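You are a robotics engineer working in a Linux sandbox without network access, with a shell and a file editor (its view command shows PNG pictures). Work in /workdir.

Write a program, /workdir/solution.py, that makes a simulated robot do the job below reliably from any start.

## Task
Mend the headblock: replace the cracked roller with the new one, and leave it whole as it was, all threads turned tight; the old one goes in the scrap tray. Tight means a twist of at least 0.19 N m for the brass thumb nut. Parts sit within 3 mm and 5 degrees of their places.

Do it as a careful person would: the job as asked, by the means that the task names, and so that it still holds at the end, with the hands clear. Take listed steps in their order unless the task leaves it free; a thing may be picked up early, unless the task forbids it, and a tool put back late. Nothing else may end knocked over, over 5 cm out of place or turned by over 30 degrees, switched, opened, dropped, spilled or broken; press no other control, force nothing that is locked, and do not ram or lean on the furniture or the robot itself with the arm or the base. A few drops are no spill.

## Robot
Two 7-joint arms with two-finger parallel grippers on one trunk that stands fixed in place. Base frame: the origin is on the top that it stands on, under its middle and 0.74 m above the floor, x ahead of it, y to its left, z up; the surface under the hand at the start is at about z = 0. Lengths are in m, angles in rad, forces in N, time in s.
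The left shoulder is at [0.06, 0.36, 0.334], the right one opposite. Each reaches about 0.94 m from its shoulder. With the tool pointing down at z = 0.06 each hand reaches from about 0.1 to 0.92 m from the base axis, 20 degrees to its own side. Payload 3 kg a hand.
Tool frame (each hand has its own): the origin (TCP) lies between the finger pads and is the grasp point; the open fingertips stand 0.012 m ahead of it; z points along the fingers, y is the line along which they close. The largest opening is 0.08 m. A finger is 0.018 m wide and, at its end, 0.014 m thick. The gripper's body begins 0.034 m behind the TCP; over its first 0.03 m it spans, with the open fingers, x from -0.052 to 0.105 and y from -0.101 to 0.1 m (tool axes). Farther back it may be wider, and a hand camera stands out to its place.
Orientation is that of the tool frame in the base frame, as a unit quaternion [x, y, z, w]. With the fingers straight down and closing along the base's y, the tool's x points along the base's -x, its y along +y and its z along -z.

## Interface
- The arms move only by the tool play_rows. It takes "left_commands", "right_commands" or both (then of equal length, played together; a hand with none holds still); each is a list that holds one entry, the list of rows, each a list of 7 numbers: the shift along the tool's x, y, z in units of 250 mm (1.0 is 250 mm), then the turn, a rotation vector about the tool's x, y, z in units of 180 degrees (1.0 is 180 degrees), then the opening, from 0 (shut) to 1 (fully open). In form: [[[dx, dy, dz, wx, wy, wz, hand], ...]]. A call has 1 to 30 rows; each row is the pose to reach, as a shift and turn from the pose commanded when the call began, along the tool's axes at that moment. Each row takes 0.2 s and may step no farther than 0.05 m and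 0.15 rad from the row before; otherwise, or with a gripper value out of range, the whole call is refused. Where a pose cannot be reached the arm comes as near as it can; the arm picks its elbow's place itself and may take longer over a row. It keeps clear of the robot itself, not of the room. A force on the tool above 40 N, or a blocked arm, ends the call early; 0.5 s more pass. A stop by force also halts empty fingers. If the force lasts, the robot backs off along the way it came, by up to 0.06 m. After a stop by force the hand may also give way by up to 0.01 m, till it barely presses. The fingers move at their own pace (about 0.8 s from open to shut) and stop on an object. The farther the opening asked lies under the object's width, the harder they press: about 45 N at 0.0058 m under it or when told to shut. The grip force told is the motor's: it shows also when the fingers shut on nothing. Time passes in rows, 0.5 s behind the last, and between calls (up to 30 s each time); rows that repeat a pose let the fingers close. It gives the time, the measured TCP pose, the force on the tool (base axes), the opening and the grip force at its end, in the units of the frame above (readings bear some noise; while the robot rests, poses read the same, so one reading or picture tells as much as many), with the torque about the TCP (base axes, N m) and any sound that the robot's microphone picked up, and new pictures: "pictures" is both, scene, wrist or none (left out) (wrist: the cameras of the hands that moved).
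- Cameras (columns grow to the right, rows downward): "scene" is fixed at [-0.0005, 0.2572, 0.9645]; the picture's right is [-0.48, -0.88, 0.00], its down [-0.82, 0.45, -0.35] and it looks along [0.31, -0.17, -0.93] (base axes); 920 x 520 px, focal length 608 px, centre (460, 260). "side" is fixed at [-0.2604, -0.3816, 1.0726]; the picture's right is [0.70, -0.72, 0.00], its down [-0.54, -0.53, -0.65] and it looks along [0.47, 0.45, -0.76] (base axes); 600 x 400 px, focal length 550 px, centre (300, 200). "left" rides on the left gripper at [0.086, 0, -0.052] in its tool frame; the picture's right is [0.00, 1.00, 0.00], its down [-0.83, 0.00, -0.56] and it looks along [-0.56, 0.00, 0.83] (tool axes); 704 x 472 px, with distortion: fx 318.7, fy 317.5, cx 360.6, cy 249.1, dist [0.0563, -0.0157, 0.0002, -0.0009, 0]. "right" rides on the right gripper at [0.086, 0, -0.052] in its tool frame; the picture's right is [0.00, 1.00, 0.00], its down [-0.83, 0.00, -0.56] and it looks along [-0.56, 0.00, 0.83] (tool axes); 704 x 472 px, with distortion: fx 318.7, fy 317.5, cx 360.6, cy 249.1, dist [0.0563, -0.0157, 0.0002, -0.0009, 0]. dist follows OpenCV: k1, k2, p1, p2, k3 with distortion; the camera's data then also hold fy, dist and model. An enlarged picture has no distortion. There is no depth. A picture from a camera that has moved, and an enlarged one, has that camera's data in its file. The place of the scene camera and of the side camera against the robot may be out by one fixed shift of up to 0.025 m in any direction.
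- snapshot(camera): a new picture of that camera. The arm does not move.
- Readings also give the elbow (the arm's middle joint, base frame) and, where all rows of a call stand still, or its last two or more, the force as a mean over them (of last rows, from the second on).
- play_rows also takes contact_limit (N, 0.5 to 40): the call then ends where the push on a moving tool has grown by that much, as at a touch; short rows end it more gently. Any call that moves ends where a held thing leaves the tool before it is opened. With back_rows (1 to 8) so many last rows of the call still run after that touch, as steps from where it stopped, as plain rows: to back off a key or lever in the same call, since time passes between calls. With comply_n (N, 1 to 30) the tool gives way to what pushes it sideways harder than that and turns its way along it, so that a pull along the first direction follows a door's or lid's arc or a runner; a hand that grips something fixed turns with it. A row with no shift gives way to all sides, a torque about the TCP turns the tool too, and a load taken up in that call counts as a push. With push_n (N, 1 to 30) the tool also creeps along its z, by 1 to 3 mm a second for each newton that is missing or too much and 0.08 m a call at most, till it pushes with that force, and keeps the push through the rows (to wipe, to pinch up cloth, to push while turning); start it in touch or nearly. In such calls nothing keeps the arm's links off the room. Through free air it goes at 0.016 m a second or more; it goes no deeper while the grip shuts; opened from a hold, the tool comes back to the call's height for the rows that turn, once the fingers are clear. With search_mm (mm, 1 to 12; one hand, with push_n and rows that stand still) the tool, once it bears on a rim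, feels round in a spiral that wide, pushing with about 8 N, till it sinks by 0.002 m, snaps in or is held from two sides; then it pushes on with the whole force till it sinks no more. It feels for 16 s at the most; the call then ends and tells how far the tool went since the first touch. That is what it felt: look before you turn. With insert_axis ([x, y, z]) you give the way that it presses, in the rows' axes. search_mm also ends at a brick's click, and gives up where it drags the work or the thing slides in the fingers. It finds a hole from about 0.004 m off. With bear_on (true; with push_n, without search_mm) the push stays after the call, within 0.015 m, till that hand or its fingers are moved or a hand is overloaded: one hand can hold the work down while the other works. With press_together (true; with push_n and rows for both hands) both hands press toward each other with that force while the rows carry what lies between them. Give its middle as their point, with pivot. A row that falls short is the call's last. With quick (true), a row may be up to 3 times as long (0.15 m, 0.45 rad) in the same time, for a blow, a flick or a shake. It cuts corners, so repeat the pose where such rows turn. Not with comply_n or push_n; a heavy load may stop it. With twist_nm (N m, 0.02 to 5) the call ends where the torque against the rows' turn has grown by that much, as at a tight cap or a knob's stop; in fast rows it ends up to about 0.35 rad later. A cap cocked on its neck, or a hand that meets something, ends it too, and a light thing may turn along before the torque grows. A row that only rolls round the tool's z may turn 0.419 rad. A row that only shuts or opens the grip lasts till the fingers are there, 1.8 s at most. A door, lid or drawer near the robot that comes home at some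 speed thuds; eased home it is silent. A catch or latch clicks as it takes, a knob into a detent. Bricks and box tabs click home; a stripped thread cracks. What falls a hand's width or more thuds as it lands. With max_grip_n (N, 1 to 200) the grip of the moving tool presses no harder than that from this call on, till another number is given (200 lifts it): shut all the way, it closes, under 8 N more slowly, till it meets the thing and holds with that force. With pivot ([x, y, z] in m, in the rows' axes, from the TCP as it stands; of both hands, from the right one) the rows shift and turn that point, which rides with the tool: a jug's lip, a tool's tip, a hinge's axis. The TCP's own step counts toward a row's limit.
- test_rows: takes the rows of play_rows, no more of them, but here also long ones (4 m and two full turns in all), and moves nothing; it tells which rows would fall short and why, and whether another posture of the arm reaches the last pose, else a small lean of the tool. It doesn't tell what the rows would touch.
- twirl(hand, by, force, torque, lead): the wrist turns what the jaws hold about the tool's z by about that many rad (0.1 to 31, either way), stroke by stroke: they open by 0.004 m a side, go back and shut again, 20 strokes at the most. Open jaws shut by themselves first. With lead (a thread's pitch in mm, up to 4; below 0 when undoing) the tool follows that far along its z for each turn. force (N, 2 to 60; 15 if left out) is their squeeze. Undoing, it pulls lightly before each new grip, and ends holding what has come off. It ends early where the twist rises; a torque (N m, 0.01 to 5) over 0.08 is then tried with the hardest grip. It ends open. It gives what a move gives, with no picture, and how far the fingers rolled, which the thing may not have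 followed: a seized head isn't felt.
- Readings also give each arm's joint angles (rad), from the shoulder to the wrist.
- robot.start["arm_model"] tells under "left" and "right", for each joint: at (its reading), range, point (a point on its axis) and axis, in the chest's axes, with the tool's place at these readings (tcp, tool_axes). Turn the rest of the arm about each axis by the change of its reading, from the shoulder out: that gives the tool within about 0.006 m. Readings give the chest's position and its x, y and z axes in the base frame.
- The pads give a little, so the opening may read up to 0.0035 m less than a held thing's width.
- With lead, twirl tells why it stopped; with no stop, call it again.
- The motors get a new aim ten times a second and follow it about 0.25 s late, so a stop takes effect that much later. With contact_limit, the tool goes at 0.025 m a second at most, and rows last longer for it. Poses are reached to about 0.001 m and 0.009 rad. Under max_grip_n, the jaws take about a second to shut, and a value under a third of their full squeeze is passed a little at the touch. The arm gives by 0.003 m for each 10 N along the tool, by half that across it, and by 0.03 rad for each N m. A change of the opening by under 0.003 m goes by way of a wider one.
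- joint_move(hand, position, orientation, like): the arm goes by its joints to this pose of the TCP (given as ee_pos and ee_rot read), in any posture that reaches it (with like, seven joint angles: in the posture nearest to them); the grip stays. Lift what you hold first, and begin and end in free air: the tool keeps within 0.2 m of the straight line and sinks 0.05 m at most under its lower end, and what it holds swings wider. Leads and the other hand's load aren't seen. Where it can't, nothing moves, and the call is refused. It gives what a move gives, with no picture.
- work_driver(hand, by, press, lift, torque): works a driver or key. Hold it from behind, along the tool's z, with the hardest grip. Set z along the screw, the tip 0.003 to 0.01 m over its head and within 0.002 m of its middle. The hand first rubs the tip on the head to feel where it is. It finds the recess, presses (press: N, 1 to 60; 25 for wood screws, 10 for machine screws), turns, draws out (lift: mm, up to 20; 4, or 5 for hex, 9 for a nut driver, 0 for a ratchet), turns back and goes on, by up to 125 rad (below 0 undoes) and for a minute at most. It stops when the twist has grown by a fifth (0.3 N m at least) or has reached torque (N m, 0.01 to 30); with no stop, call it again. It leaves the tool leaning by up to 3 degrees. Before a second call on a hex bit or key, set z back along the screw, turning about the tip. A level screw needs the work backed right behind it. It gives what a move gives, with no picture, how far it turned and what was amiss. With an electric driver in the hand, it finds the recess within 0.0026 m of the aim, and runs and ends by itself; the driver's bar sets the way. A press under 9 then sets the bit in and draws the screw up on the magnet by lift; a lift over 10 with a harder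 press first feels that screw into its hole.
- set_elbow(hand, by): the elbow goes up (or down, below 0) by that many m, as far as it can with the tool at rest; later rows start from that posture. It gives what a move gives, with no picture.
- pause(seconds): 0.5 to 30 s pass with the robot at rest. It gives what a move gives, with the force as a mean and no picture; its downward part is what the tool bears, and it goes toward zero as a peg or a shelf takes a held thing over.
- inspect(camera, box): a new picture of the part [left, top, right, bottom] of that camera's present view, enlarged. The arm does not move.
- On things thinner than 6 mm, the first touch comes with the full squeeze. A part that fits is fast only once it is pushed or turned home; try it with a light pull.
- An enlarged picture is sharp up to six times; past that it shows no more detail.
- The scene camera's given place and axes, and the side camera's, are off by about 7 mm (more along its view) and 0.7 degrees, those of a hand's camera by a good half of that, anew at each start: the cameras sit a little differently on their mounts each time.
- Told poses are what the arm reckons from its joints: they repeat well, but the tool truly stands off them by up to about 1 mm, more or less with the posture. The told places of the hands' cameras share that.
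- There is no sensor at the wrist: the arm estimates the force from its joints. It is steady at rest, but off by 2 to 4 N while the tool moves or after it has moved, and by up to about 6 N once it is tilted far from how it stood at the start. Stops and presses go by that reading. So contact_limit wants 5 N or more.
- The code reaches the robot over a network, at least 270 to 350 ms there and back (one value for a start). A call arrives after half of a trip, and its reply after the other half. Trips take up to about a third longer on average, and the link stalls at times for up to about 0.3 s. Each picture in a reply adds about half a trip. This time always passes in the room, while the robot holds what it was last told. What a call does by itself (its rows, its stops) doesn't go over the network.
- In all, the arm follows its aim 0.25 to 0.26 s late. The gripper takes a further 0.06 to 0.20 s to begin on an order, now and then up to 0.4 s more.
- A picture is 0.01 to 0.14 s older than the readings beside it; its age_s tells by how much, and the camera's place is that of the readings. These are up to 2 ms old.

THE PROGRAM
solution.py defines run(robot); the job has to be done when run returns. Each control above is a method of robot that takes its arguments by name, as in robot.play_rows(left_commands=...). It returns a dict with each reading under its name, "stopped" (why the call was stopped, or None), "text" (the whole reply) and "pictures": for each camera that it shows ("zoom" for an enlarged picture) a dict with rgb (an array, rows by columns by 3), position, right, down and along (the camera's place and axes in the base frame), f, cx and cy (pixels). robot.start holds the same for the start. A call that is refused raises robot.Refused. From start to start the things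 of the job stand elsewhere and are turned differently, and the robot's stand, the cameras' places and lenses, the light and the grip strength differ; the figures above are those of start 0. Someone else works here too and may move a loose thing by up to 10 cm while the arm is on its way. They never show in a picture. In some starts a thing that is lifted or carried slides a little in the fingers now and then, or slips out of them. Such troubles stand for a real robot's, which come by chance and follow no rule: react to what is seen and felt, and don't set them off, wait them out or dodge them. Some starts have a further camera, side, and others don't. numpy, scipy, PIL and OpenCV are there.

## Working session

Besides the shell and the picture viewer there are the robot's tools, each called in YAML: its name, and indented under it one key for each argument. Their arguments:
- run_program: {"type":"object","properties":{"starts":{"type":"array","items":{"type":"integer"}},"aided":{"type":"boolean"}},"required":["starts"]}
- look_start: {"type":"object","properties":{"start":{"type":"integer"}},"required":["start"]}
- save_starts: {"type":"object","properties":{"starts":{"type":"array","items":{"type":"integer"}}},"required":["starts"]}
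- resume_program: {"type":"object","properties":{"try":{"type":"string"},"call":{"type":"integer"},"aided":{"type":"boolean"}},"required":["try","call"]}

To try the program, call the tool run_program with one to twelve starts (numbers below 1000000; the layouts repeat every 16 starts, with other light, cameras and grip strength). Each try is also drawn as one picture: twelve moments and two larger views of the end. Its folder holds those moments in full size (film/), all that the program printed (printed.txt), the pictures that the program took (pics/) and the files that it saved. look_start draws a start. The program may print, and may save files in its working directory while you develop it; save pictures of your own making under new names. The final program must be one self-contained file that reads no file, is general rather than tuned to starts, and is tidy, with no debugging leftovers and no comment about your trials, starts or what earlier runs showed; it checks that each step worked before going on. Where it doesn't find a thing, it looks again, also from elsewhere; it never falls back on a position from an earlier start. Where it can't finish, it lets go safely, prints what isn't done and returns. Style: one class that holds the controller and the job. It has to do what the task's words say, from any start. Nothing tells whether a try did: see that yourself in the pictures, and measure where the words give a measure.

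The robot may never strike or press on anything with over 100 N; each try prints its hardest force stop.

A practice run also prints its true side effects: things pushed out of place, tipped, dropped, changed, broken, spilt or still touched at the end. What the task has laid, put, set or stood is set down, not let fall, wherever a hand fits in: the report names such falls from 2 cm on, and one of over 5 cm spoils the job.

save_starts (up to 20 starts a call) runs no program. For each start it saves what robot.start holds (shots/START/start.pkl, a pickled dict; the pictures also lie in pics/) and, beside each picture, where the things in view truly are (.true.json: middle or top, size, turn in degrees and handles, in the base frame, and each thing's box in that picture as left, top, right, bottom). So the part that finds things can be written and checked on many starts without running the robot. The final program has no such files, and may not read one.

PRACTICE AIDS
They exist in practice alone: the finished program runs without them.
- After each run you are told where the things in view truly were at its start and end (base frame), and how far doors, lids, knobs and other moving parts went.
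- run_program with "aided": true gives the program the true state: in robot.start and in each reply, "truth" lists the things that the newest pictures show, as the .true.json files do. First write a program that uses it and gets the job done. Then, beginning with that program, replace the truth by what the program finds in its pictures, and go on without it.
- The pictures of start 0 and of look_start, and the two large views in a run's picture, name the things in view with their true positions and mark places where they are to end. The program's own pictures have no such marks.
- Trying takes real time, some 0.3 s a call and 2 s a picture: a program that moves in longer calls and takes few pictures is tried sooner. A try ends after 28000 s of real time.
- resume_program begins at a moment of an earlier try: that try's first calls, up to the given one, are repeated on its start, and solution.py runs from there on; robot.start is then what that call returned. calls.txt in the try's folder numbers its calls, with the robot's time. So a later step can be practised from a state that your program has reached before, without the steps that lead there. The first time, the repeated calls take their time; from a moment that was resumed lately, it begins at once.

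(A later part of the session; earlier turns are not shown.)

```bash
cd /workdir; cat dev/d_job.py | sed -n 451,870p; cat dev/e_dev.py dev/f_run.py
```

```text
                costs[apart(points, points[best]) < 0.05] = np.inf
        return places

    def put_down(self, places, costs, shade):
        """Sets the held part down at the best of the places (point, yaw, lean), if the ground there shows that shade.
        Tells whether it did; a place that is not free is noted as taken."""
        shape, tops = self.held.shape, self.tops()
        rests = [self.resting(*place) for place in places]
        costs = [cost + 0.001 * abs(wrapped(place[1] - yaw_of(self.aim.axes))) for place, cost in zip(places, costs)]
        plans = self.plans([[raised(rest, 0.04), raised(rest, 0.004)] for rest in rests], costs, tops, 2 * shape.half[1] + 0.012)
        place, grip = places[self.go(plans, tops).index], self.grip
        spot = placed(place[0], spun(place[1]))
        ground = carried(spot, slab(shape.half[0] + 0.004, shape.half[1] + 0.004, 0))
        for _ in range(3 if shows(self.look(), ground, shade) else 0):
            if self.tipped_since(grip):
                break
            rest = self.resting(*place)
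            self.shift(rest.at + 0.016 * UP, rest.axes)
            if self.lower(rest, 0.004, 0.003) < 0.003:
                self.release()
                self.shift(self.aim.at + 0.05 * UP)
                return True
            self.look()
        self.shift(at_height(self.aim.at, self.resting(*place).at[2] + 0.04))
        self.empty[over(ROOM[:, :, 0], shape, spot, 0.01), :2] = False
        return False

    def set_aside(self):
        part = self.held
        for _ in range(4):
            places = self.free_places(part.shape)
            if places and self.put_down([(point, yaw, 0.0) for point, yaw, _ in places], [cost for _, _, cost in places], 'table'):
                return
        raise Trouble(f'there is no room for the {part.name}')

    def turn_over(self):
        """Passes the held part to the other hand, which takes it from the opposite side."""
        part, holder, posture = self.held, self.hand, np.array([0.9, -0.25, -0.5, 2.42, 1.7, 1.2, -0.7])
        self.go_high()
        self.look()
        sideways = pointing_down(-self.arm.side * np.pi / 2, np.pi / 2) @ spun(-self.arm.side * np.pi / 4)
        if self.swing(placed([0.47, 0.0, 0.47], sideways), posture):
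            pose, (beside, turn) = joined(self.measured(), self.grip), (0.03, 0.0) if part is self.cover else (0.0, np.pi / 2)
            take = min((joined(pose, placed((beside, 0, part.shape.half[2]), pointing_down(turn + way))) for way in (0, np.pi)),
                       key=lambda tool: tool.axes[0, 0])
            self.hand, self.held = OTHER[holder], None
            with suppress(Trouble):
                self.open_jaws(2 * part.shape.half[1] + 0.018)
                if self.swing(backed(take, 0.12), posture) and self.shift(backed(take, 0.03).at, take.axes) \
                        and self.shift(take.at, take.axes, 0.005, touching=True, contact_limit=8):
                    self.shut_jaws(FIRM_GRIP)
                    if self.holds(part):
                        holder, self.grip = self.hand, within(self.measured(), pose)
            self.note('handover', holder, self.reading('gripper_width'), self.reading('wrist_force'))  # dev
            self.hand = OTHER[holder]
            with suppress(Trouble):
                self.open_jaws(2 * part.shape.half[1] + 0.018)
                self.shift(backed(self.aim, 0.12).at, step=0.02)
                self.change_hands()
            self.hand, self.held = holder, part
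        self.look()

    def recover(self, part):
        """Finds a part that was lost. Unless it has come to rest in its place, it is stood upright on the table."""
        tried = []
        for _ in range(6):
            self.take_calibrated_hand()
            if not self.find_fallen(part, self.look_around(part.pose.at), part.pose.at, 0.15):
                self.search(part, tried)
                tried.append(part.pose)
                continue
            off = part.pose.at - carried(self.block, part.seat)
            self.note('fallen', part.name, part.pose.at, 'tilt %.0f' % np.degrees(tilt_of(part.pose)), self.true(part, part.pose))  # dev
            if np.hypot(*off[:2]) < 0.004 and off[2] < 0.0028 + THREAD * (part.shape is NUT) and tilt_of(part.pose) < 0.1:
                part.seated, part.proud = True, np.clip(off[2], 0, THREAD) * (part.shape is NUT)
            if part.seated or self.stands_well(part) or part is self.old_roller and self.in_scrap_tray():
                part.lost = False
                return
            self.choose_hand((part.pose.at, ROOM_TO_GRASP))
            self.fetch(part)
            self.lift()
            if is_upturned(part.pose):
                self.turn_over()
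            self.set_aside()
            part.lost = True
        raise Trouble(f'the {part.name} does not stand upright')

    # ------------------------------------------------------------ threads

    def roll(self, turn, rise, **limits):
        """Turns the hand slowly about its own axis, anticlockwise from above; tells whether it got all the way."""
        count = int(np.ceil(abs(turn) / (0.16 if self.squeeze == LIGHT_GRIP else 0.11)))
        poses = [joined(self.aim, placed([0, 0, -share * rise], spun(-share * turn))) for share in np.arange(1, count + 1) / count]
        whole = self.play(poses, touching=True, **limits)
        if 'force' in (self.state['stopped'] or ''):
            raise Trouble('the arm met something')
        return whole

    def regrip(self, turn, axis):
        """Lets go of the nut, turns the hand by that much about the stud's axis and takes the nut again."""
        nut, count = self.held, int(np.ceil(abs(turn) / 0.3))
        start = self.grasp_pose(nut, placed(at_height(axis, NUT_SEAT + nut.proud), np.eye(3)), yaw_of(self.aim.axes))
        poses = [placed(start.at, spun(share * turn) @ start.axes) for share in np.arange(count + 1) / count]
        self.play([self.aim] + poses + [poses[-1]] * 2, [0.037] * (count + 3) + [0.0], touching=True)
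        self.note('regrip', self.reading('gripper_width'), self.measured().at, self.reading('wrist_force'), self.reading('wrist_torque')[2])  # dev
        if not self.holds(nut):
            raise Trouble('the fingers lost the nut')

    def proud_of(self, nut):
        """How far the nut in the fingers stands above its seat: as reckoned, unless it is plainly seen otherwise."""
        seen = joined(self.measured(), self.grip).at[2] - NUT_SEAT
        self.note('proud', seen * 1e3, nut.proud * 1e3)  # dev
        return nut.proud if abs(seen - nut.proud) < 0.0025 else seen

    def comes_away(self, nut):
        """Raises the nut a little, if it looks undone, and tells whether the cover stays behind."""
        start, cover = self.aim, self.measure(self.cover, [self.look()], 0.002)
        if self.proud_of(nut) < THREAD:
            return False
        self.shut_jaws(FIRM_GRIP)
        risen = self.shift(start.at + 0.005 * UP, step=0.003, touching=True, contact_limit=9)
        stayed = fit([self.look()], COVER, cover, [0.0005] * 3 + [0] * 3)
        self.note('away', risen, 'q %.2f -> %.2f' % (cover.quality, stayed.quality), (stayed.at - cover.at) * 1e3, self.reading('wrist_force'))  # dev
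        if risen and stayed.quality > 0.6 * cover.quality and stayed.at[2] < cover.at[2] + 0.0015:
            return True
        self.shift(start.at, step=0.003, touching=True)
        return False

    def unscrew(self, nut):
        """Undoes the nut, stroke by stroke, and ends holding it just over its thread. While a nut
        runs free it is held lightly, so that the arm isn't tied stiffly to the headblock."""
        swing = self.fetch(nut, strokes=1)
        axis, undone = self.aim.at, self.proud_of(nut)
        for _ in range(int(3 * THREAD / PITCH * 2 * np.pi / swing)):
            tight = undone < 0.0002
            turn = min(swing, np.pi / 2) if tight else swing
            rise = PITCH * turn / (2 * np.pi)
            self.shut_jaws(HARD_GRIP if tight else LIGHT_GRIP)
            if not self.roll(turn, np.clip(THREAD - undone, 0, rise)):
                raise Trouble('the nut does not turn')
            undone += rise
            nut.proud = np.clip(undone, 0, THREAD)
            if undone > THREAD + 0.0009:
                if self.comes_away(nut):
                    return
                undone = nut.proud = np.clip(self.proud_of(nut), 0, THREAD - 0.0005)
            self.regrip(-turn, axis)
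        raise Trouble('the nut does not come off')

    def screw_tight(self, nut):
        """Turns the nut down until it is tight: the twist stays high, or the nut's corners force the jaws apart."""
        swing = self.fetch(nut, strokes=-1)
        axis, height, left = self.aim.at, self.proud_of(nut), swing
        if height > THREAD + 0.003:
            nut.seated, nut.proud = False, THREAD
            raise Trouble('the nut is not on its thread')
        idle, twists, narrowest = [self.reading('wrist_torque')[2]], None, self.reading('gripper_width')
        while height > -0.003:
            nut.proud = np.clip(height, 0, THREAD)
            if left < 0.04:
                self.regrip(swing, axis)
                idle.append(self.reading('wrist_torque')[2])
                left = swing
            before, feeling = yaw_of(self.aim.axes), twists is not None
            self.shut_jaws(FIRM_GRIP if feeling or height < 0.001 else LIGHT_GRIP)
            turn = min(left, 0.06) if feeling else left
            drop = min(nut.proud, PITCH * turn / (2 * np.pi))
            whole = self.roll(-turn, -drop, **({} if feeling else {'twist_nm': 0.26}))
            if not whole:
                turn = np.clip((before - yaw_of(self.aim.axes) + 0.1) % (2 * np.pi) - 0.1, 0, turn)
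            left, height = left - turn, height - PITCH * turn / (2 * np.pi)
            twist, width = self.reading('wrist_torque')[2] - np.median(idle), self.reading('gripper_width')
            self.note('turn', whole, 'h %.2f' % (height * 1e3), 'twist %.2f' % twist, 'base %.2f' % np.median(idle), feeling, width, self.reading('wrist_force'), [(t['centre'][2], t['yaw']) for t in self.state.get('truth', []) if 'nut' in t['name']])  # dev
            narrowest = min(narrowest, width)
            if feeling or not whole or twist > 0.26:
                twists = (twists or []) + [twist]
                if len(twists) > 2 and np.mean(twists[-3:]) > (0.2 if width > narrowest + 0.0007 else 0.33):
                    nut.proud = 0.0
                    return
                if len(twists) > 5 and np.mean(twists[-6:]) < 0.08:
                    twists = None
        self.release()
        nut.seated, nut.lost = False, True
        raise Trouble('the nut does not get tight')

    # ------------------------------------------------------------ putting parts on their pins

    def look_beside_cover(self):
        """A view of the open headblock past the cover in the hand."""
        tool = self.tool_for(self.seat_of(self.cover))
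        poses = [[placed(at_height(tool.at, height) + aside * tool.axes[:, 1], tool.axes)]
                 for aside in (-0.1, 0.1) for height in (0.12, 0.15)]
        tops = self.tops()
        self.go(self.plans(poses, [0, 0.003] * 2, tops, 0.05), tops)
        return self.look()

    def hover_over_seat(self, part):
        """Brings the held part over its seat. Returns the pose that it is to have there, measured afresh."""
        for _ in range(4):
            views = [self.look_beside_cover()] if part is self.cover else []
            if views and not self.find_block(views):
                break
            planned, seat, grip = self.block, self.seat_of(part), self.grip
            yaws = [bearing_of(seat)] if part is self.cover else self.yaws_for(part, seat, True)
            tool, _ = self.approach([self.tool_for(placed(seat.at, spun(yaw))) for yaw in yaws], part, 0.05)
            yaw = bearing_of(joined(tool, self.grip))
            views.append(self.look())
            if not self.find_block(views, 0.003 if part is self.cover else 0.14):
                break
            turn = wrapped(bearing_of(self.block) - bearing_of(planned))
            if apart(self.block.at, planned.at) > 0.008 or abs(turn) > 0.1 or self.tipped_since(grip):
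                continue
            seat = self.seat_of(part)
            if part.shape is not NUT:
                return seat if part is self.cover else placed(seat.at, spun(yaw + turn))
            stud = refined(views, STUD, placed(at_height(seat.at, 0), np.eye(3)), 0.0015)
            self.note('stud', 'q %.2f' % stud.quality, stud.at, (stud.at - seat.at)[:2] * 1e3)  # dev
            return placed(at_height(stud.at if stud.quality > 0.4 else seat.at, seat.at[2]), spun(yaw))
        raise Trouble(f'the seat of the {part.name} does not show')

    def mount_part(self, part):
        """Lowers the held part over its pin or pins, feeling round for them if it catches, and lets go of it there."""
        def gap():
            pose = joined(self.measured(), self.grip)
            return pose.at[2] - seat.at[2] if tilt_of(pose) < 0.2 else np.inf

        pin = {NUT_SEAT: 0.0065, COVER_SEAT: 0.016, ROLLER_SEAT: 0.026}[part.seat[2]]
        for _ in range(3):
            seat = self.hover_over_seat(part)
            goal = self.tool_for(seat)
            self.shift(goal.at + (pin + 0.01) * UP, goal.axes)
            if self.lower(goal, 0.004, 0.003) > 0.002:
                self.look()
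                if 0.002 < gap() < pin + 0.004:
                    self.play([self.aim] * 2, touching=True, push_n=6, search_mm=4)
                    self.aims[self.hand] = self.measured()
                    self.look()
                    self.note('felt', 'gap %.1f' % (gap() * 1e3), (self.measured().at - goal.at) * 1e3)  # dev
            if abs(gap()) < 0.0032:
                self.record()  # dev
                self.release(0.008)
                part.seated = True
                return
            self.shift(at_height(self.aim.at, goal.at[2] + pin + 0.015), step=0.008, touching=True)
        raise Trouble(f'the {part.name} does not go on')

    def check_seated(self, part):
        """Backs away from the part and makes sure by eye that it sits on its seat."""
        views = []
        for rise in (0.04, 0.08):
            self.shift(self.aim.at + rise * UP)
            views.append(self.look())
        seat = self.seat_of(part)
        found = refined(views, part.shape, seat, 0.002, 0.003, 0.01 * (part is self.cover), 0.02)
        self.note('seated', part.name, 'q %.2f' % found.quality, (found.at - seat.at) * 1e3, 'tilt %.1f' % np.degrees(tilt_of(found)), self.true(part, found))  # dev
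        if found.quality < 0.4 or abs(found.at[2] - seat.at[2]) > 0.0028:
            part.pose, part.seated, part.lost = seat, False, True
            raise Trouble(f'the {part.name} does not sit right')

    # ------------------------------------------------------------ the steps of the job

    def seat_place(self, part):
        return self.seat_of(part).at, ROOM_TO_TURN if part.shape is NUT else ROOM_TO_GRASP

    def choose_hand(self, *places):
        """Goes on with the arm that lies better for the places."""
        if self.ease(OTHER[self.hand], places) > self.ease(self.hand, places):
            self.change_hands()
        if self.hand not in self.calibrated:
            self.calibrate_camera()

    def take_calibrated_hand(self):
        if self.hand not in self.calibrated:
            self.change_hands()

    def take_off(self, part):
        if part.seated:
            self.choose_hand(self.seat_place(part))
            self.unscrew(part) if part.shape is NUT else self.fetch(part)
            self.lift()
            self.set_aside()

    def find_open_block(self):
        if not self.find_block([self.look_down_on(self.block.at, 0.18)]):
            self.search(self.old_roller)

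    def find_scrap_tray(self):
        """Finds the scrap tray; returns a view of it from above."""
        for stations in (None,) if self.held else (None, STATIONS, MORE_STATIONS):
            if stations:
                self.survey(stations)
            if self.scrap_tray:
                view = self.look_down_on(self.scrap_tray.at, 0.18)
                found = self.sight([view], SCRAP_TRAY, self.scrap_tray.at, 0.14, np.radians(np.arange(0, 180, 8)), 0.2)
                if found and found[0].colour > 0.5:
                    unmoved = refined([view], SCRAP_TRAY, self.scrap_tray, 0.003, turn=0.02)
                    self.scrap_tray = max(found[0], unmoved, key=lambda pose: pose.support)
                    return view
        raise Trouble('the scrap tray is not to be seen')

    def in_scrap_tray(self):
        pose = self.old_roller.pose
        return self.scrap_tray and over(pose.at, SCRAP_TRAY, self.scrap_tray, -0.008) and pose.at[2] < 0.026

    def is_scrapped(self):
        """Looks into the scrap tray; tells whether the cracked roller lies in it."""
        roller, views = self.old_roller, [self.find_scrap_tray()]
        if roller.seated:
            return False
        found = self.find_upright(roller, views, self.scrap_tray.at, 0.06) or self.find_fallen(roller, views, self.scrap_tray.at, 0.06)
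        return found and self.in_scrap_tray()

    def scrap_old_roller(self):
        if self.is_scrapped():
            return
        self.choose_hand((self.pose_of(self.old_roller).at, ROOM_TO_GRASP), (self.scrap_tray.at, ROOM_TO_LEAN))
        self.fetch(self.old_roller)
        self.lift()
        spots = np.array([(x, y, TRAY_FLOOR) for x, y in ((0, 0), (-0.02, 0), (0.02, 0), (0, -0.015), (0, 0.015))])
        for _ in range(3):
            places = [(spot, yaw, lean) for spot in carried(self.scrap_tray, spots)
                      for yaw in np.radians(np.arange(0, 360, 30)) for lean in (0, 0.2, 0.4)]
            costs = [0.1 * apart(spot, self.scrap_tray.at) + 0.02 * lean for spot, _, lean in places]
            if self.put_down(places, costs, 'red'):
                break
            self.find_scrap_tray()
        if self.held or not self.is_scrapped():
            raise Trouble('the cracked roller is not in the scrap tray')

    def put_on(self, part):
        """Puts a part on its seat. One that only a leaning hand can reach is first moved to a freer place."""
        if part.seated:
            return
        for last_chance in (False, False, True):
            self.choose_hand((part.pose.at, ROOM_TO_GRASP), self.seat_place(part))
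            self.fetch(part)
            self.lift()
            if last_chance or abs(lean_of(self.aim.axes)) < 0.1:
                break
            self.set_aside()
        self.mount_part(part)
        if part.shape is not NUT:
            self.check_seated(part)

    def do_up(self, nut):
        self.put_on(nut)
        self.choose_hand(self.seat_place(nut))
        self.screw_tight(nut)
        self.release()
        self.check_seated(nut)

    def let_go(self):
        """Sets down what the hand carries, away from where the trouble arose, and gets the hand clear."""
        with suppress(Exception):
            if self.held and not self.held.seated:
                self.shift(self.aim.at + 0.03 * UP, step=0.005, contact_limit=9)
                self.empty[apart(ROOM[:, :, 0], self.aim.at) < 0.05, :2] = False
                self.set_aside()
        with suppress(Trouble):
            if part := self.held:
                if not part.seated:
                    self.lower(placed(at_height(self.aim.at, FINGERTIP), self.aim.axes))
                self.release()
                part.lost = not part.seated
        for _ in range(3):
            if self.reading('finger_force') > 5 and self.reading('gripper_width') > 0.003:
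                with suppress(Trouble):
                    self.open_jaws(self.reading('gripper_width') + 0.01)
        with suppress(Trouble):
            self.shift(at_height(self.aim.at, max(self.aim.at[2], 0.16)))

    def attempt(self, name, step, *arguments):
        """Looks over the table, as things may have been moved, and does a step; after a trouble it starts afresh.
        Tells whether the step got done."""
        for troubles in range(8):
            try:
                self.note('STEP', name)  # dev
                if step != self.prepare:
                    self.take_calibrated_hand()
                    self.survey()
                    if troubles:
                        self.find_block(self.views, 0.25)
                for part in self.parts:
                    if part.lost:
                        self.recover(part)
                step(*arguments)
                self.shunned = None
                return True
            except Exception as trouble:
                print(f'{name}: {trouble}.')
                self.note('TROUBLE', trouble)  # dev
                if not isinstance(trouble, Trouble): import traceback; traceback.print_exc(); self.note('CRASH', traceback.format_exc())  # dev
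                self.shunned = self.hand if isinstance(trouble, NoWay) else None
                self.let_go()
        return False

    def mend(self):
        steps = [('find the headblock', self.prepare),
                 ('take off the first nut', self.take_off, self.nuts[0]),
                 ('take off the second nut', self.take_off, self.nuts[1]),
                 ('take off the cover', self.take_off, self.cover),
                 ('look into the headblock', self.find_open_block),
                 ('put the cracked roller in the scrap tray', self.scrap_old_roller),
                 ('put the new roller on', self.put_on, self.new_roller),
                 ('put the cover on', self.put_on, self.cover),
                 ('do up the first nut', self.do_up, self.nuts[0]),
                 ('do up the second nut', self.do_up, self.nuts[1]),
                 ('see that the cracked roller is still in the tray', self.scrap_old_roller)]
        while steps and self.attempt(*steps[0]):
            steps.pop(0)
        self.let_go()
        print('Not done: ' + '; '.join(step[0] for step in steps) if steps else 'The headblock is mended.')

    def note(self, *what):  # dev
        np.set_printoptions(precision=4, suppress=True, linewidth=200)  # dev
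        with open('log.txt', 'a') as log:  # dev
            print('%.1f' % self.state['time_s'], *what, file=log)  # dev

    def record(self):  # dev
        import pickle  # dev
        keep = {key: value for key, value in self.__dict__.items() if key not in ('robot', 'views', 'state', 'arms')}  # dev
        keep['empty'] = np.packbits(self.empty)  # dev
        keep['state'] = {key: value for key, value in self.state.items() if key not in ('pictures', 'arm_model', 'text')}  # dev
        with open('states.pkl', 'ab') as out:  # dev
            pickle.dump(keep, out)  # dev

    def true(self, part, pose):  # dev
        things = [thing for thing in self.state.get('truth', []) if thing['name'].endswith(part.name) and 'centre' in thing]  # dev
        return 'true off %s' % (1e3 * min((pose.at - thing['centre'] for thing in things), key=np.linalg.norm)).round(1) if things else ''  # dev


def run(robot):
    HeadblockMender(robot).mend()
```

```bash
cd /workdir; cat dev/mock.py; cat tmp/mock/131.txt | tail -60
```

```text
"""kinematics-only run of the job on random layouts: python3 dev/mock.py first last [step]"""
import os; os.environ['OMP_NUM_THREADS']=os.environ['OPENBLAS_NUM_THREADS']='1'
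import sys,pickle,time,io,contextlib,traceback
src=''.join(open(f'/workdir/dev/{f}.py').read()+'\n' for f in ('a_geom','b_vision','c_motion','d_job'))
exec(compile(src,'mock_src','exec'))
cv2.setNumThreads(1)
np.set_printoptions(precision=3,suppress=True,linewidth=200)
START=pickle.load(open('/workdir/shots/0/start.pkl','rb'))
MOVE=os.environ.get('MOVE')
def box(hx,hy,h): return shaped(tops=slab(hx,hy,h),half=(hx,hy))
def gap(a,b):
    return cKDTree(carried(a[1],slab(*a[0].half[:2],0))[:,:2]).query(carried(b[1],slab(*b[0].half[:2],0))[:,:2])[0].min()
def layout(seed):
    r=np.random.default_rng(seed); U=r.uniform
    P=lambda x,y,yaw,z=0: placed((x+dx,y+dy,z),spun(np.radians(yaw)))
    while True:
        dx,dy=r.choice([0,0,0,-0.05]),r.choice([0,0,0,0,-0.05,-0.05,-0.1,-0.1,-0.15,-0.2])
        L=dict(block=(BLOCK,P(U(.155,.375),U(.075,.175),U(-140,-50))),
               leaflet=(LEAFLET,P(U(.46,.56),U(0,.2),U(-110,-72))),
               scrap=(SCRAP_TRAY,P(U(.22,.335),U(-.15,0),U(0,180))),
               spares=(SPARES_TRAY,P(U(.255,.33),U(.315,.39),U(-112,-66))),
               tile=(box(.0225,.0225,.095),P(.56,.46,89)),shirt=(box(.09,.09,.06),P(.343,.591,0)),
               shirt2=(box(.09,.09,.06),P(.337,-.369,0)),tin=(box(.03,.02,.016),P(.14,.5,-87)))
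        if L['block'][1].at[0]<0.155: continue
        feet=[(box(.085,.085,.1),placed((.06,s*.36,0),np.eye(3))) for s in (1,-1)]
        main=[L[k] for k in ('block','leaflet','scrap','spares')]
        if min(gap(a,b) for i,a in enumerate(main) for b in main[i+1:]+feet)<0.017: continue
        if r.random()<0.2:
            roller=placed(carried(L['spares'][1],(U(-.038,.038),U(-.024,.024),0.014)),np.eye(3))
        else:
            for _ in range(100):
                roller=P(U(.06,.385),U(.12,.37),0,0.01)
                if min(gap((NEW_ROLLER,roller),b) for b in main+feet)>0.02 and np.hypot(*roller.at[:2])>0.14: break
            else: continue
        return L,roller,(dx,dy)
def good(p): return SimpleNamespace(at=p.at,axes=p.axes,quality=1,support=300,colour=1,merit=1)
refined=lambda views,shape,pose,*a,**k: good(pose)
fit=lambda views,shape,pose,*a,**k: good(pose)
right_side_up=lambda views,shape,pose: pose
without=lambda view,hulls: view
shows=lambda *a: True
class Mock(HeadblockMender):
    def __init__(s,seed):
        s.L,s.roller,s.off=layout(seed); s.log=[]; s.moved=set(); s.dice=np.random.default_rng(seed+1); s.worst={}; s.t=0; s.step=''; s.swings=[]; s.changes=0
        super().__init__(SimpleNamespace(start=dict(START)))
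        s.state=dict(s.state)
        global seen_empty,sightings,calibrate
        seen_empty=lambda v,l: s.true_empty()
        sightings=lambda views,shape,*a: [good(s.L[{id(LEAFLET):'leaflet',id(SCRAP_TRAY):'scrap',id(SPARES_TRAY):'spares'}.get(id(shape),'block')][1])]
        calibrate=lambda views,shape,g: s.L['block'][1]
        s.cache=None
    def true_empty(s):
        if s.cache is None:
            e=np.ones(ROOM.shape[:3],bool); g=ROOM[:,:,0]
            e[(g[...,0]>0.68+s.off[0])|(g[...,1]<-0.47+s.off[1])|(g[...,1]>0.68+s.off[1])]=False
            lf=s.L['leaflet'][1]; loc=(g-lf.at)@lf.axes; e[(loc[...,1]>-0.112)&(abs(loc[...,0])<0.225+0.4*np.maximum(loc[...,1],0))]=False
            for k,(sh,p) in s.L.items(): e[over(g,sh,p,0.008)[...,None]&(ROOM[...,2]<sh.tops[:,2].max()+0.01)]=False
            for a in s.arms.values(): e[apart(g,a.points[0])<0.1]=False
            e[np.hypot(g[...,0],g[...,1])<0.06]=False
            s.cache=e
        return s.cache.copy()
    def note(s,*a): s.log.append('%.0f '%s.t+' '.join(str(x) for x in a))
    def record(s): pass
    def true(s,*a): return ''
    def hard(s,post):
        c,r=arm_balls(s.arm,post); m,z=c[:,6:],r[6:]; ob=s.other_balls()
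        trunk=np.hypot(m[...,0],m[...,1])-0.0-z
        beside=np.minimum(apart(m,s.arm.points[0]),apart(m,ob[0][0,0]))-0.097
        feet=np.hypot(np.maximum(beside,0),np.maximum(m[...,2]-0.155,0))-z
        other=np.linalg.norm(m[:,:,None]-ob[0][0],axis=3)-z[:,None]-ob[1]
        own=np.linalg.norm(c[:,-10:,None]-c[:,None,:6],axis=3)-r[-10:,None]-r[:6]
        return min(trunk.min(),feet.min(),other.min(),own.min())
    def trace(s,poses):
        post=s.reading('joint angles')[None]; out=[]
        for p in poses:
            post,miss=inverse(s.arm,post,p.at,p.axes)
            if miss[0]>0.002 or s.hard(post)<-0.005: break
            out.append(post[0])
        return out
    def arrive(s,pose,post):
        s.state[s.hand+'_joint angles']=post; s.tools[s.hand]=s.aims[s.hand]=pose
    def check(s,pose,post,swing=False):
        if not s.block: return
        w=float(s.reading('gripper_width'))
        for k,(sh,p) in s.L.items():
            if k=='block' and not swing: continue
            m=hand_margin(pose,w,carried(p,sh.tops[sh.tops[:,2]>0.005]),s.load if k not in('scrap','spares') else None)
            if k=='leaflet':
                c,r=arm_balls(s.arm,post[None]); t=carried(p,sh.tops[(abs(sh.tops[:,0])<0.212)&(abs(sh.tops[:,1])<0.098)])-0.02*UP
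                a=(cKDTree(t).query(c[0,6:-5])[0]-r[6:-5]).min()
                if a<s.worst.get('arm',(1,))[0]: s.worst['arm']=(round(a,3),s.step)
            if m<0: s.note('HIT',k,'%.3f'%m,pose.at,'swing' if swing else '')
            if m<s.worst.get(k,(1,))[0]: s.worst[k]=(round(m,3),s.step+'*'*swing)
    def play(s,poses,openings=None,touching=False,**limits):
        done=s.trace(poses); s.t+=1+0.22*len(poses)
        if openings:
            s.openings[s.hand]=openings[-1]; s.state[s.hand+'_gripper_width']=max(openings[0],openings[-1])
        elif not s.held: s.state[s.hand+'_gripper_width']=s.openings[s.hand]
        for p,q in zip(poses,done): s.check(p,q)
        if openings and not openings[-1]:
            near=min(s.parts,key=lambda p: 0 if p is s.held else np.linalg.norm(s.pose_of(p).at-s.aim.at))
            s.state[s.hand+'_gripper_width']=np.mean(near.shape.widths)
        if done: s.arrive(poses[len(done)-1],done[-1])
        if len(done)<len(poses): s.note('SHORT',poses[len(done)].at); s.short=getattr(s,'short',0)+1
        return len(done)==len(poses)
    def in_reach(s,poses): return len(s.trace(poses))==len(poses)
    def swing(s,pose,posture):
        post,miss=inverse(s.arm,posture,pose.at,pose.axes); s.t+=4
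        if miss[0]>0.002 or s.hard(post)<-0.005: return False
        tcps=forward(s.arm,np.linspace(s.reading('joint angles'),post[0],25))[2]; line=np.linspace(tcps[0],tcps[-1],40)
        if tcps[:,2].min()<line[:,2].min()-0.05 or cKDTree(line).query(tcps)[0].max()>0.2:
            s.note('NOSWING',s.reading('joint angles'),post[0]); s.noswing=getattr(s,'noswing',0)+1; return False
        for q in np.linspace(s.reading('joint angles'),post[0],25):
            _,_,tcp,tool=forward(s.arm,q); s.check(placed(tcp[0],tool[0]),q,True)
        s.arrive(pose,post[0]); return True
    def look(s):
        if not s.held: s.state[s.hand+'_gripper_width']=s.openings[s.hand]
        s.empty|=s.true_empty(); return 'view'
    def map_table(s): s.leaflet,s.scrap_tray,s.spares_tray=(s.L[k][1] for k in('leaflet','scrap','spares'))
    def find_block(s,*a): return True
    def find_upright(s,part,*a):
        part.pose=part.pose or s.roller; return True
    def change_hands(s): s.changes+=1; super().change_hands()
    def lower(s,goal,beyond=0,step=0.005): return super().lower(goal,0,step)
    def draw_out(s,part):
        s.drawn=getattr(s,'drawn',0)+1; at=part.pose.at; super().draw_out(part); s.note('DRAWN',at,part.pose.at)
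        part.pose=placed(2*part.pose.at-at,part.pose.axes)
    def find(s,part,views):
        if MOVE and not part.seated and id(part) not in s.moved:
            s.moved.add(id(part)); others=[(sh,p) for sh,p in s.things() if p is not part.pose]+list(s.L.values())
            others+=[(box(.085,.085,.1),placed((.06,k*.36,0),np.eye(3))) for k in (1,-1)]+[(box(.045,.045,.1),placed((0,0,0),np.eye(3)))]
            for _ in range(60):
                p=placed(at_height(part.pose.at,part.shape.half[2])+s.dice.uniform(.05,.1)*heading(s.dice.uniform(0,7)),spun(s.dice.uniform(-.5,.5))@part.pose.axes)
                if 0.03<p.at[0]<0.6 and min(gap((part.shape,p),b) for b in others)>0.012:
                    s.note('MOVED',part.name,p.at); part.pose=p; break
        return True
    def stroke(s,nut,way):
        swing=s.fetch(nut,strokes=way); axis=s.aim.at; s.swings.append(round(swing/(np.pi/4)))
        for _ in range(2):
            if not s.roll(way*swing,0): raise Trouble('stroke short')
            s.regrip(-way*swing,axis)
        if not s.roll(way*swing,0): raise Trouble('stroke short')
        s.note('swing',swing,'reach %.2f'%apart(axis,s.arm.points[0]))
    def unscrew(s,nut): s.stroke(nut,1)
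    def screw_tight(s,nut): s.stroke(nut,-1)
    def attempt(s,name,*a): s.step=name[:22]; return super().attempt(name,*a)
def one(seed):
    t=time.time(); m=Mock(seed); m.state['right_stopped']=m.state['stopped']=None; out=io.StringIO()
    with contextlib.redirect_stdout(out),contextlib.redirect_stderr(out): m.mend()
    b=m.L['block'][1]; lines=out.getvalue().strip().split('\n')
    open(f'/workdir/tmp/mock/{seed}.txt','w').write('\n'.join(m.log)+'\n'+out.getvalue())
    print(seed,'OK ' if 'mended' in lines[-1] else 'FAIL','block %.3f %.3f %.0f'%(*b.at[:2],np.degrees(bearing_of(b))),'roller',m.roller.at,'swings',m.swings,'hands',m.changes,'short',getattr(m,'short',0),'nosw',getattr(m,'noswing',0),'drawn',getattr(m,'drawn',0),
          {k:(float(v[0]),v[1]) for k,v in m.worst.items() if v[0]<0.001},sorted(set(lines[:-1]))[:4],len(lines)-1,'%.0fs'%(time.time()-t),flush=True)
    return m
if __name__=='__main__':
    os.makedirs('/workdir/tmp/mock',exist_ok=True)
    for seed in range(*map(int,sys.argv[1:])): one(seed)

def picture(m):
    im=np.full((700,1100,3),255,np.uint8); px=lambda p:(int((0.62-p[1])*1000),int((0.66-p[0])*1000))
    for p in m.tops(): c=int(max(0,220-p[2]*2000)); cv2.circle(im,px(p),3,(c,c,c),-1)
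    for part in m.parts:
        for p in carried(m.pose_of(part),part.shape.tops): cv2.circle(im,px(p),2,(0,0,255),-1)
    return im
316 lower gap 0.0 off [0. 0.] [0. 0. 0.]
317 shut 38 0.031 0.1 [0. 0. 0.]
319 plan 6 margin 0.029 room 0.012 [ 0.234 -0.168  0.029] yaw 60 lean -0.00
331 lower gap 0.0 off [0. 0.] [0. 0. 0.]
333 plan 9 margin 0.035 room 0.102 [ 0.234 -0.168  0.18 ] yaw 30 lean 0.00
344 sight ['SCRAP_TRAY'] | [ 0.234 -0.168  0.   ] c1.00 q1.00 t0
344 STEP put the new roller on
359 HAND right
363 plan 9 margin 0.021 room 0.021 [0.068 0.154 0.021] yaw 106 lean 0.00
368 fetch new roller q 1.00 [0.068 0.154 0.01 ] [0. 0. 0.] 
373 lower gap 0.0 off [0. 0.] [0. 0. 0.]
374 shut 38 0.031 0.1 [0. 0. 0.]
376 plan 3 margin 0.069 room 0.005 [0.218 0.044 0.045] yaw 138 lean 0.00
385 lower gap 0.0 off [0. 0.] [0. 0. 0.]
389 seated new roller q 1.00 [0. 0. 0.] tilt 0.0 
389 STEP put the cover on
402 plan 1 margin 0.088 room 0.025 [ 0.5   -0.39   0.014] yaw 150 lean 0.00
408 fetch cover q 1.00 [ 0.5   -0.39   0.006] [0. 0. 0.] 
413 lower gap 0.0 off [0. 0.] [0. 0. 0.]
414 shut 38 0.0495 0.1 [0. 0. 0.]
416 plan 2 margin 0.046 room 0.034 [0.135 0.091 0.12 ] yaw 83 lean 0.00
423 plan 0 margin 0.081 room 0.009 [0.234 0.079 0.061] yaw 83 lean 0.00
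431 lower gap 0.0 off [0. 0.] [0. 0. 0.]
435 seated cover q 1.00 [0. 0. 0.] tilt 0.0 
435 STEP do up the first nut
446 plan 0 margin 0.039 room 0.013 [0.14  0.13  0.015] yaw -7 lean 0.00
452 fetch nut q 1.00 [0.14  0.13  0.007] [0. 0. 0.] 
456 lower gap 0.0 off [0. 0.] [0. 0. 0.]
457 shut 38 0.025500000000000002 0.1 [0. 0. 0.]
459 plan 4 margin 0.044 room 0.003 [0.225 0.001 0.073] yaw -7 lean 0.00
462 stud q 1.00 [0.225 0.001 0.   ] [0. 0.]
466 lower gap 0.0 off [0. 0.] [0. 0. 0.]
467 plan 15 margin 0.044 room 0.028 [0.225 0.001 0.073] yaw -119 lean 0.00
477 fetch nut q 1.00 [0.225 0.001 0.065] [0. 0. 0.] 
481 lower gap 0.0 off [0. 0.] [0. 0. 0.]
482 shut 38 0.025500000000000002 0.1 [0. 0. 0.]
498 regrip 0.025500000000000002 [0.225 0.001 0.073] [0. 0. 0.] 0.0
514 regrip 0.025500000000000002 [0.225 0.001 0.073] [0. 0. 0.] 0.0
525 swing 4.71238898038469 reach 0.40
529 seated nut q 1.00 [0. 0. 0.] tilt 0.0 
529 STEP do up the second nut
540 plan 0 margin 0.020 room 0.002 [ 0.38  -0.27   0.015] yaw -97 lean 0.00
548 fetch nut q 1.00 [ 0.38  -0.27   0.007] [0. 0. 0.] 
552 lower gap 0.0 off [0. 0.] [0. 0. 0.]
553 shut 38 0.025500000000000002 0.1 [0. 0. 0.]
555 plan 0 margin 0.093 room 0.003 [0.244 0.156 0.073] yaw -97 lean 0.00
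569 stud q 1.00 [0.244 0.156 0.   ] [0. 0.]
573 lower gap 0.0 off [0. 0.] [0. 0. 0.]
574 plan 0 margin 0.057 room 0.044 [0.244 0.156 0.073] yaw -97 lean 0.00
581 fetch nut q 1.00 [0.244 0.156 0.065] [0. 0. 0.] 
585 lower gap 0.0 off [0. 0.] [0. 0. 0.]
586 shut 38 0.025500000000000002 0.1 [0. 0. 0.]
602 regrip 0.025500000000000002 [0.244 0.156 0.073] [0. 0. 0.] 0.0
618 regrip 0.025500000000000002 [0.244 0.156 0.073] [0. 0. 0.] 0.0
629 swing 4.71238898038469 reach 0.55
633 seated nut q 1.00 [0. 0. 0.] tilt 0.0 
633 STEP see that the cracked roller is still in the tray
642 plan 65 margin 0.028 room 0.018 [ 0.303 -0.128  0.18 ] yaw -150 lean 0.00
648 sight ['SCRAP_TRAY'] | [ 0.234 -0.168  0.   ] c1.00 q1.00 t0
The headblock is mended.
```

```bash
cd /workdir; grep -n -B8 -A6 -m3 HIT tmp/mock/131.txt | head -60; echo; grep -n -B5 -A3 -m2 "HIT block" tmp/mock/110.txt; echo;  grep -n -B5 -A3 -m2 "HIT leaflet" tmp/mock/135.txt
```

```text
32-169 regrip 0.025500000000000002 [0.244 0.156 0.073] [0. 0. 0.] 0.0
33-179 swing 4.71238898038469 reach 0.55
34-182 plan 72 margin 0.026 room 0.008 [ 0.38  -0.27   0.019] yaw -90 lean -0.00
35-188 NOSWING [-0.208  0.721  1.808  1.862 -0.699  1.504 -3.648] [ 0.274 -0.727 -0.     2.518 -0.     1.35   1.845]
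36-205 lower gap 0.0 off [0. 0.] [0. 0. 0.]
37-208 STEP take off the cover
38-210 SHORT [ 0.38  -0.27   0.098]
39-213 SHORT [ 0.38  -0.27   0.104]
40:217 HIT leaflet -0.004 [ 0.388 -0.253  0.07 ] swing
41:217 HIT leaflet -0.018 [ 0.396 -0.235  0.077] swing
42:217 HIT leaflet -0.029 [ 0.402 -0.217  0.085] swing
43-217 HIT leaflet -0.028 [ 0.408 -0.199  0.094] swing
44-217 HIT leaflet -0.040 [ 0.412 -0.181  0.105] swing
45-217 HIT leaflet -0.050 [ 0.416 -0.162  0.116] swing
46-217 HIT leaflet -0.052 [ 0.418 -0.143  0.129] swing
47-217 HIT leaflet -0.052 [ 0.419 -0.125  0.142] swing
48-217 HIT leaflet -0.051 [ 0.418 -0.107  0.157] swing

50-139 TROUBLE the nut sticks
51-141 SHORT [ 0.177 -0.09   0.102]
52-141 STEP take off the first nut
53-143 SHORT [ 0.177 -0.09   0.104]
54-144 SHORT [ 0.177 -0.09   0.103]
55:148 HIT block -0.008 [ 0.177 -0.09   0.073] swing
56:148 HIT block -0.008 [ 0.175 -0.091  0.074] swing
57-148 HIT block -0.005 [ 0.173 -0.093  0.077] swing
58-148 HIT block -0.000 [ 0.171 -0.095  0.083] swing
59-155 plan 7 margin 0.022 room 0.029 [ 0.177 -0.09   0.073] yaw 64 lean 0.00

57-268 plan 0 margin 0.043 room 0.119 [ 0.278 -0.069  0.18 ] yaw -0 lean 0.00
58-270 sight ['SCRAP_TRAY'] | [ 0.278 -0.069  0.   ] c1.00 q1.00 t0
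59-270 STEP put the new roller on
60-280 plan 47 margin 0.022 room -0.007 [0.382 0.23  0.021] yaw -74 lean -0.32
61-285 plan 35 margin 0.032 room -0.014 [0.382 0.23  0.032] yaw -30 lean -0.32
62:293 HIT leaflet -0.006 [0.382 0.23  0.062] 
63:297 HIT leaflet -0.009 [0.382 0.23  0.059] 
64-297 HIT leaflet -0.009 [0.382 0.23  0.056] 
65-297 HIT leaflet -0.008 [0.382 0.23  0.053] 
66-297 HIT leaflet -0.007 [0.382 0.23  0.05 ] 
```

```bash
cd /workdir; sed -n 95,202p dev/a_geom.py; sed -n 28,40p tmp/mock/131.txt; sed -n 40,52p tmp/mock/110.txt
```

```text
# ---------------------------------------------------------------- the arms and what they must miss

def read_arm(start, hand):
    model, chest = start['arm_model'][hand], np.array(start['chest position'])
    frame = np.array(start['chest axes']).T
    low, high = np.array(model['range']).T
    axes = np.array(model['axis']) @ frame.T
    return SimpleNamespace(
        zero=np.array(model['at']), low=low, high=high, side=SIDE[hand],
        points=np.array(model['point']) @ frame.T + chest, axes=axes / np.linalg.norm(axes, axis=1)[:, None],
        tcp=frame @ model['tcp'] + chest,
        tool=Rotation.from_matrix(frame @ np.array(model['tool_axes']).T).as_matrix())


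def forward(arm, postures):
    """Joint points, joint axes, TCP and tool axes for many postures."""
    postures = np.atleast_2d(postures)
    frame, shift = np.tile(np.eye(3), (len(postures), 1, 1)), np.zeros((len(postures), 3))
    points, axes = [], []
    for joint in range(7):
        points.append(frame @ arm.points[joint] + shift)
        axes.append(frame @ arm.axes[joint])
        frame = frame @ turned(np.outer(postures[:, joint] - arm.zero[joint], arm.axes[joint]))
        shift = points[-1] - frame @ arm.points[joint]
    return np.stack(points, 1), np.stack(axes, 1), frame @ arm.tcp + shift, frame @ arm.tool


def inverse(arm, postures, at, tool_axes, rounds=25):
    """The nearest postures that reach the poses, and by how much each misses."""
    postures = np.atleast_2d(postures).copy()
    for _ in range(rounds):
        points, axes, tcp, tool = forward(arm, postures)
        twist = Rotation.from_matrix(tool_axes @ tool.transpose(0, 2, 1)).as_rotvec()
        error = np.hstack([at - tcp, 0.3 * twist])
        miss = np.linalg.norm(error, axis=1)
        if miss.max() < 3e-4:
            break
        rates = np.concatenate([np.cross(axes, tcp[:, None] - points), 0.3 * axes], 2)
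        damped = rates.transpose(0, 2, 1) @ rates + 1e-4 * np.eye(6)
        change = (rates @ np.linalg.solve(damped, error[..., None]))[..., 0]
        change *= np.minimum(1, 0.4 / (np.abs(change).max(1, keepdims=True) + 1e-9))
        postures = np.clip(postures + change, arm.low, arm.high)
    return postures, miss


def seed_posture(arm, pose, swivel):
    """A rough elbow-up posture for the pose, with the elbow swung outward by swivel."""
    reach = pose.at - arm.points[0]
    bearing = arm.side * np.arctan2(reach[1], reach[0])
    middle = (arm.low[6] + arm.high[6]) / 2
    roll = middle + wrapped(bearing - arm.side * yaw_of(pose.axes) + 0.5 * swivel - middle)
    posture = [bearing - swivel, 0.4, swivel, 2.2, -0.8 * swivel, 0.6, roll]
    return np.clip(posture, arm.low + 0.1, arm.high - 0.1)


def arm_balls(arm, postures):
    """The arm as balls: 6 for its foot and shoulder, then the links, then 9 for the hand."""
    points, axes, tcp, tool = forward(arm, postures)
    shoulder, upper, elbow, wrist = points[:, 0], points[:, 2], points[:, 3], points[:, 5]
    forearm = axes[:, 4] * np.sign(np.sum(axes[:, 4] * (wrist - elbow), 1))[:, None]
    x, y, z = tool[..., 0], tool[..., 1], tool[..., 2]
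    balls = [(shoulder - k * UP, r) for k, r in ((0.19, 0.065), (0.13, 0.065), (0.06, 0.07))]
    balls += [(shoulder + k * axes[:, 1], 0.065) for k in (-0.07, 0, 0.07)]
    balls += [(shoulder + k * (upper - shoulder), 0.065) for k in (0.25, 0.45, 0.65, 0.85)]
    balls += [(elbow + k * axes[:, 3], 0.06) for k in (-0.055, 0, 0.055)]
    balls += [(wrist - k * forearm, 0.058) for k in (0.33, 0.27, 0.21)]
    balls += [(wrist - k * forearm - 0.075 * axes[:, 5], 0.04) for k in (0.14, 0.07, 0)]
    balls += [(wrist, 0.055)]
    balls += [(tcp - k * z, 0.05) for k in (0.245, 0.19, 0.135, 0.055)]
    balls += [(tcp - 0.058 * z + k * y, 0.025) for k in (-0.079, -0.05, 0.05, 0.079)]
    balls += [(tcp - 0.062 * z + 0.085 * x, 0.03)]
    return np.stack([centre for centre, _ in balls], 1), np.array([radius for _, radius in balls])


def posture_margin(arm, postures, other_balls):
    """How far the postures stay from the trunk, the arms' feet, the other arm, the own shoulder and the joints' ends."""
    postures = np.atleast_2d(postures)
    centres, radii = arm_balls(arm, postures)
    moving, sizes = centres[:, 6:], radii[6:]
    trunk = np.hypot(moving[..., 0], moving[..., 1]) - 0.03 - sizes
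    bracket = np.maximum(np.abs(moving - [0.0, 0.0, 0.05]) - [0.072, 0.025, 0.057], 0)
    bracket = np.linalg.norm(bracket, axis=2) - sizes
    bracket = np.where(bracket < 0, 0.4 * bracket, bracket)
    beside = np.minimum(apart(moving, arm.points[0]), apart(moving, other_balls[0][0, 0])) - 0.097
    feet = np.hypot(np.maximum(beside, 0), np.maximum(moving[..., 2] - 0.155, 0)) - sizes
    other = np.linalg.norm(moving[:, :, None] - other_balls[0][0], axis=3) - sizes[:, None] - other_balls[1]
    own = np.linalg.norm(centres[:, -10:, None] - centres[:, None, :6], axis=3) - radii[-10:, None] - radii[:6]
    joints = 0.2 * np.minimum(postures - arm.low, arm.high - postures).min(1)
    return np.min([trunk.min(1), bracket.min(1), feet.min(1), other.min((1, 2)), own.min((1, 2)), joints], axis=0)


def hand_margin(pose, opening, tops, load=None):
    """How far the hand stays from the tops of things. Each box is (x, y, half x, half y, lowest z)."""
    local = (tops[apart(tops, pose.at) < 0.3] - pose.at) @ pose.axes
    if not len(local):
        return 0.1
    half = opening / 2
    boxes = [(0, 0, 0.052, 0.101, -0.034), (0.08, 0, 0.032, 0.03, -0.032),
             (0, 0, 0.009, half + 0.014, FINGERTIP), (0, 0, 0.011, half + 0.034, -0.008)]
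    boxes = np.array(boxes + ([load] if load else []))
    beyond = np.stack([np.abs(local[:, None, 0] - boxes[:, 0]) - boxes[:, 2],
                       np.abs(local[:, None, 1] - boxes[:, 1]) - boxes[:, 3],
                       local[:, None, 2] - boxes[:, 4]], 2)
    return (np.linalg.norm(np.maximum(beyond, 0), axis=2) + np.minimum(beyond.max(2), 0)).min()


132 fetch nut q 1.00 [0.244 0.156 0.065] [0. 0. 0.] 
136 lower gap 0.0 off [0. 0.] [0. 0. 0.]
137 shut 48 0.025500000000000002 0.1 [0. 0. 0.]
153 regrip 0.025500000000000002 [0.244 0.156 0.073] [0. 0. 0.] 0.0
169 regrip 0.025500000000000002 [0.244 0.156 0.073] [0. 0. 0.] 0.0
179 swing 4.71238898038469 reach 0.55
182 plan 72 margin 0.026 room 0.008 [ 0.38  -0.27   0.019] yaw -90 lean -0.00
188 NOSWING [-0.208  0.721  1.808  1.862 -0.699  1.504 -3.648] [ 0.274 -0.727 -0.     2.518 -0.     1.35   1.845]
205 lower gap 0.0 off [0. 0.] [0. 0. 0.]
208 STEP take off the cover
210 SHORT [ 0.38  -0.27   0.098]
213 SHORT [ 0.38  -0.27   0.104]
217 HIT leaflet -0.004 [ 0.388 -0.253  0.07 ] swing
92 NOSWING [ 1.39  -0.366 -0.138  2.677 -0.067  0.829 -1.888] [-0.299  0.44   1.592  2.464 -0.638  0.796 -2.206]
96 fetch nut q 1.00 [ 0.177 -0.09   0.065] [0. 0. 0.] 
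100 lower gap 0.0 off [0. 0.] [0. 0. 0.]
101 shut 48 0.025500000000000002 0.1 [0. 0. 0.]
113 regrip 0.025500000000000002 [ 0.177 -0.09   0.073] [0. 0. 0.] 0.0
124 regrip 0.025500000000000002 [ 0.177 -0.09   0.073] [0. 0. 0.] 0.0
132 swing 3.141592653589793 reach 0.46
134 SHORT [ 0.177 -0.09   0.082]
136 SHORT [ 0.177 -0.09   0.082]
138 lower gap 0.0 off [0. 0.] [0. 0. 0.]
139 TROUBLE the nut sticks
141 SHORT [ 0.177 -0.09   0.102]
141 STEP take off the first nut
```

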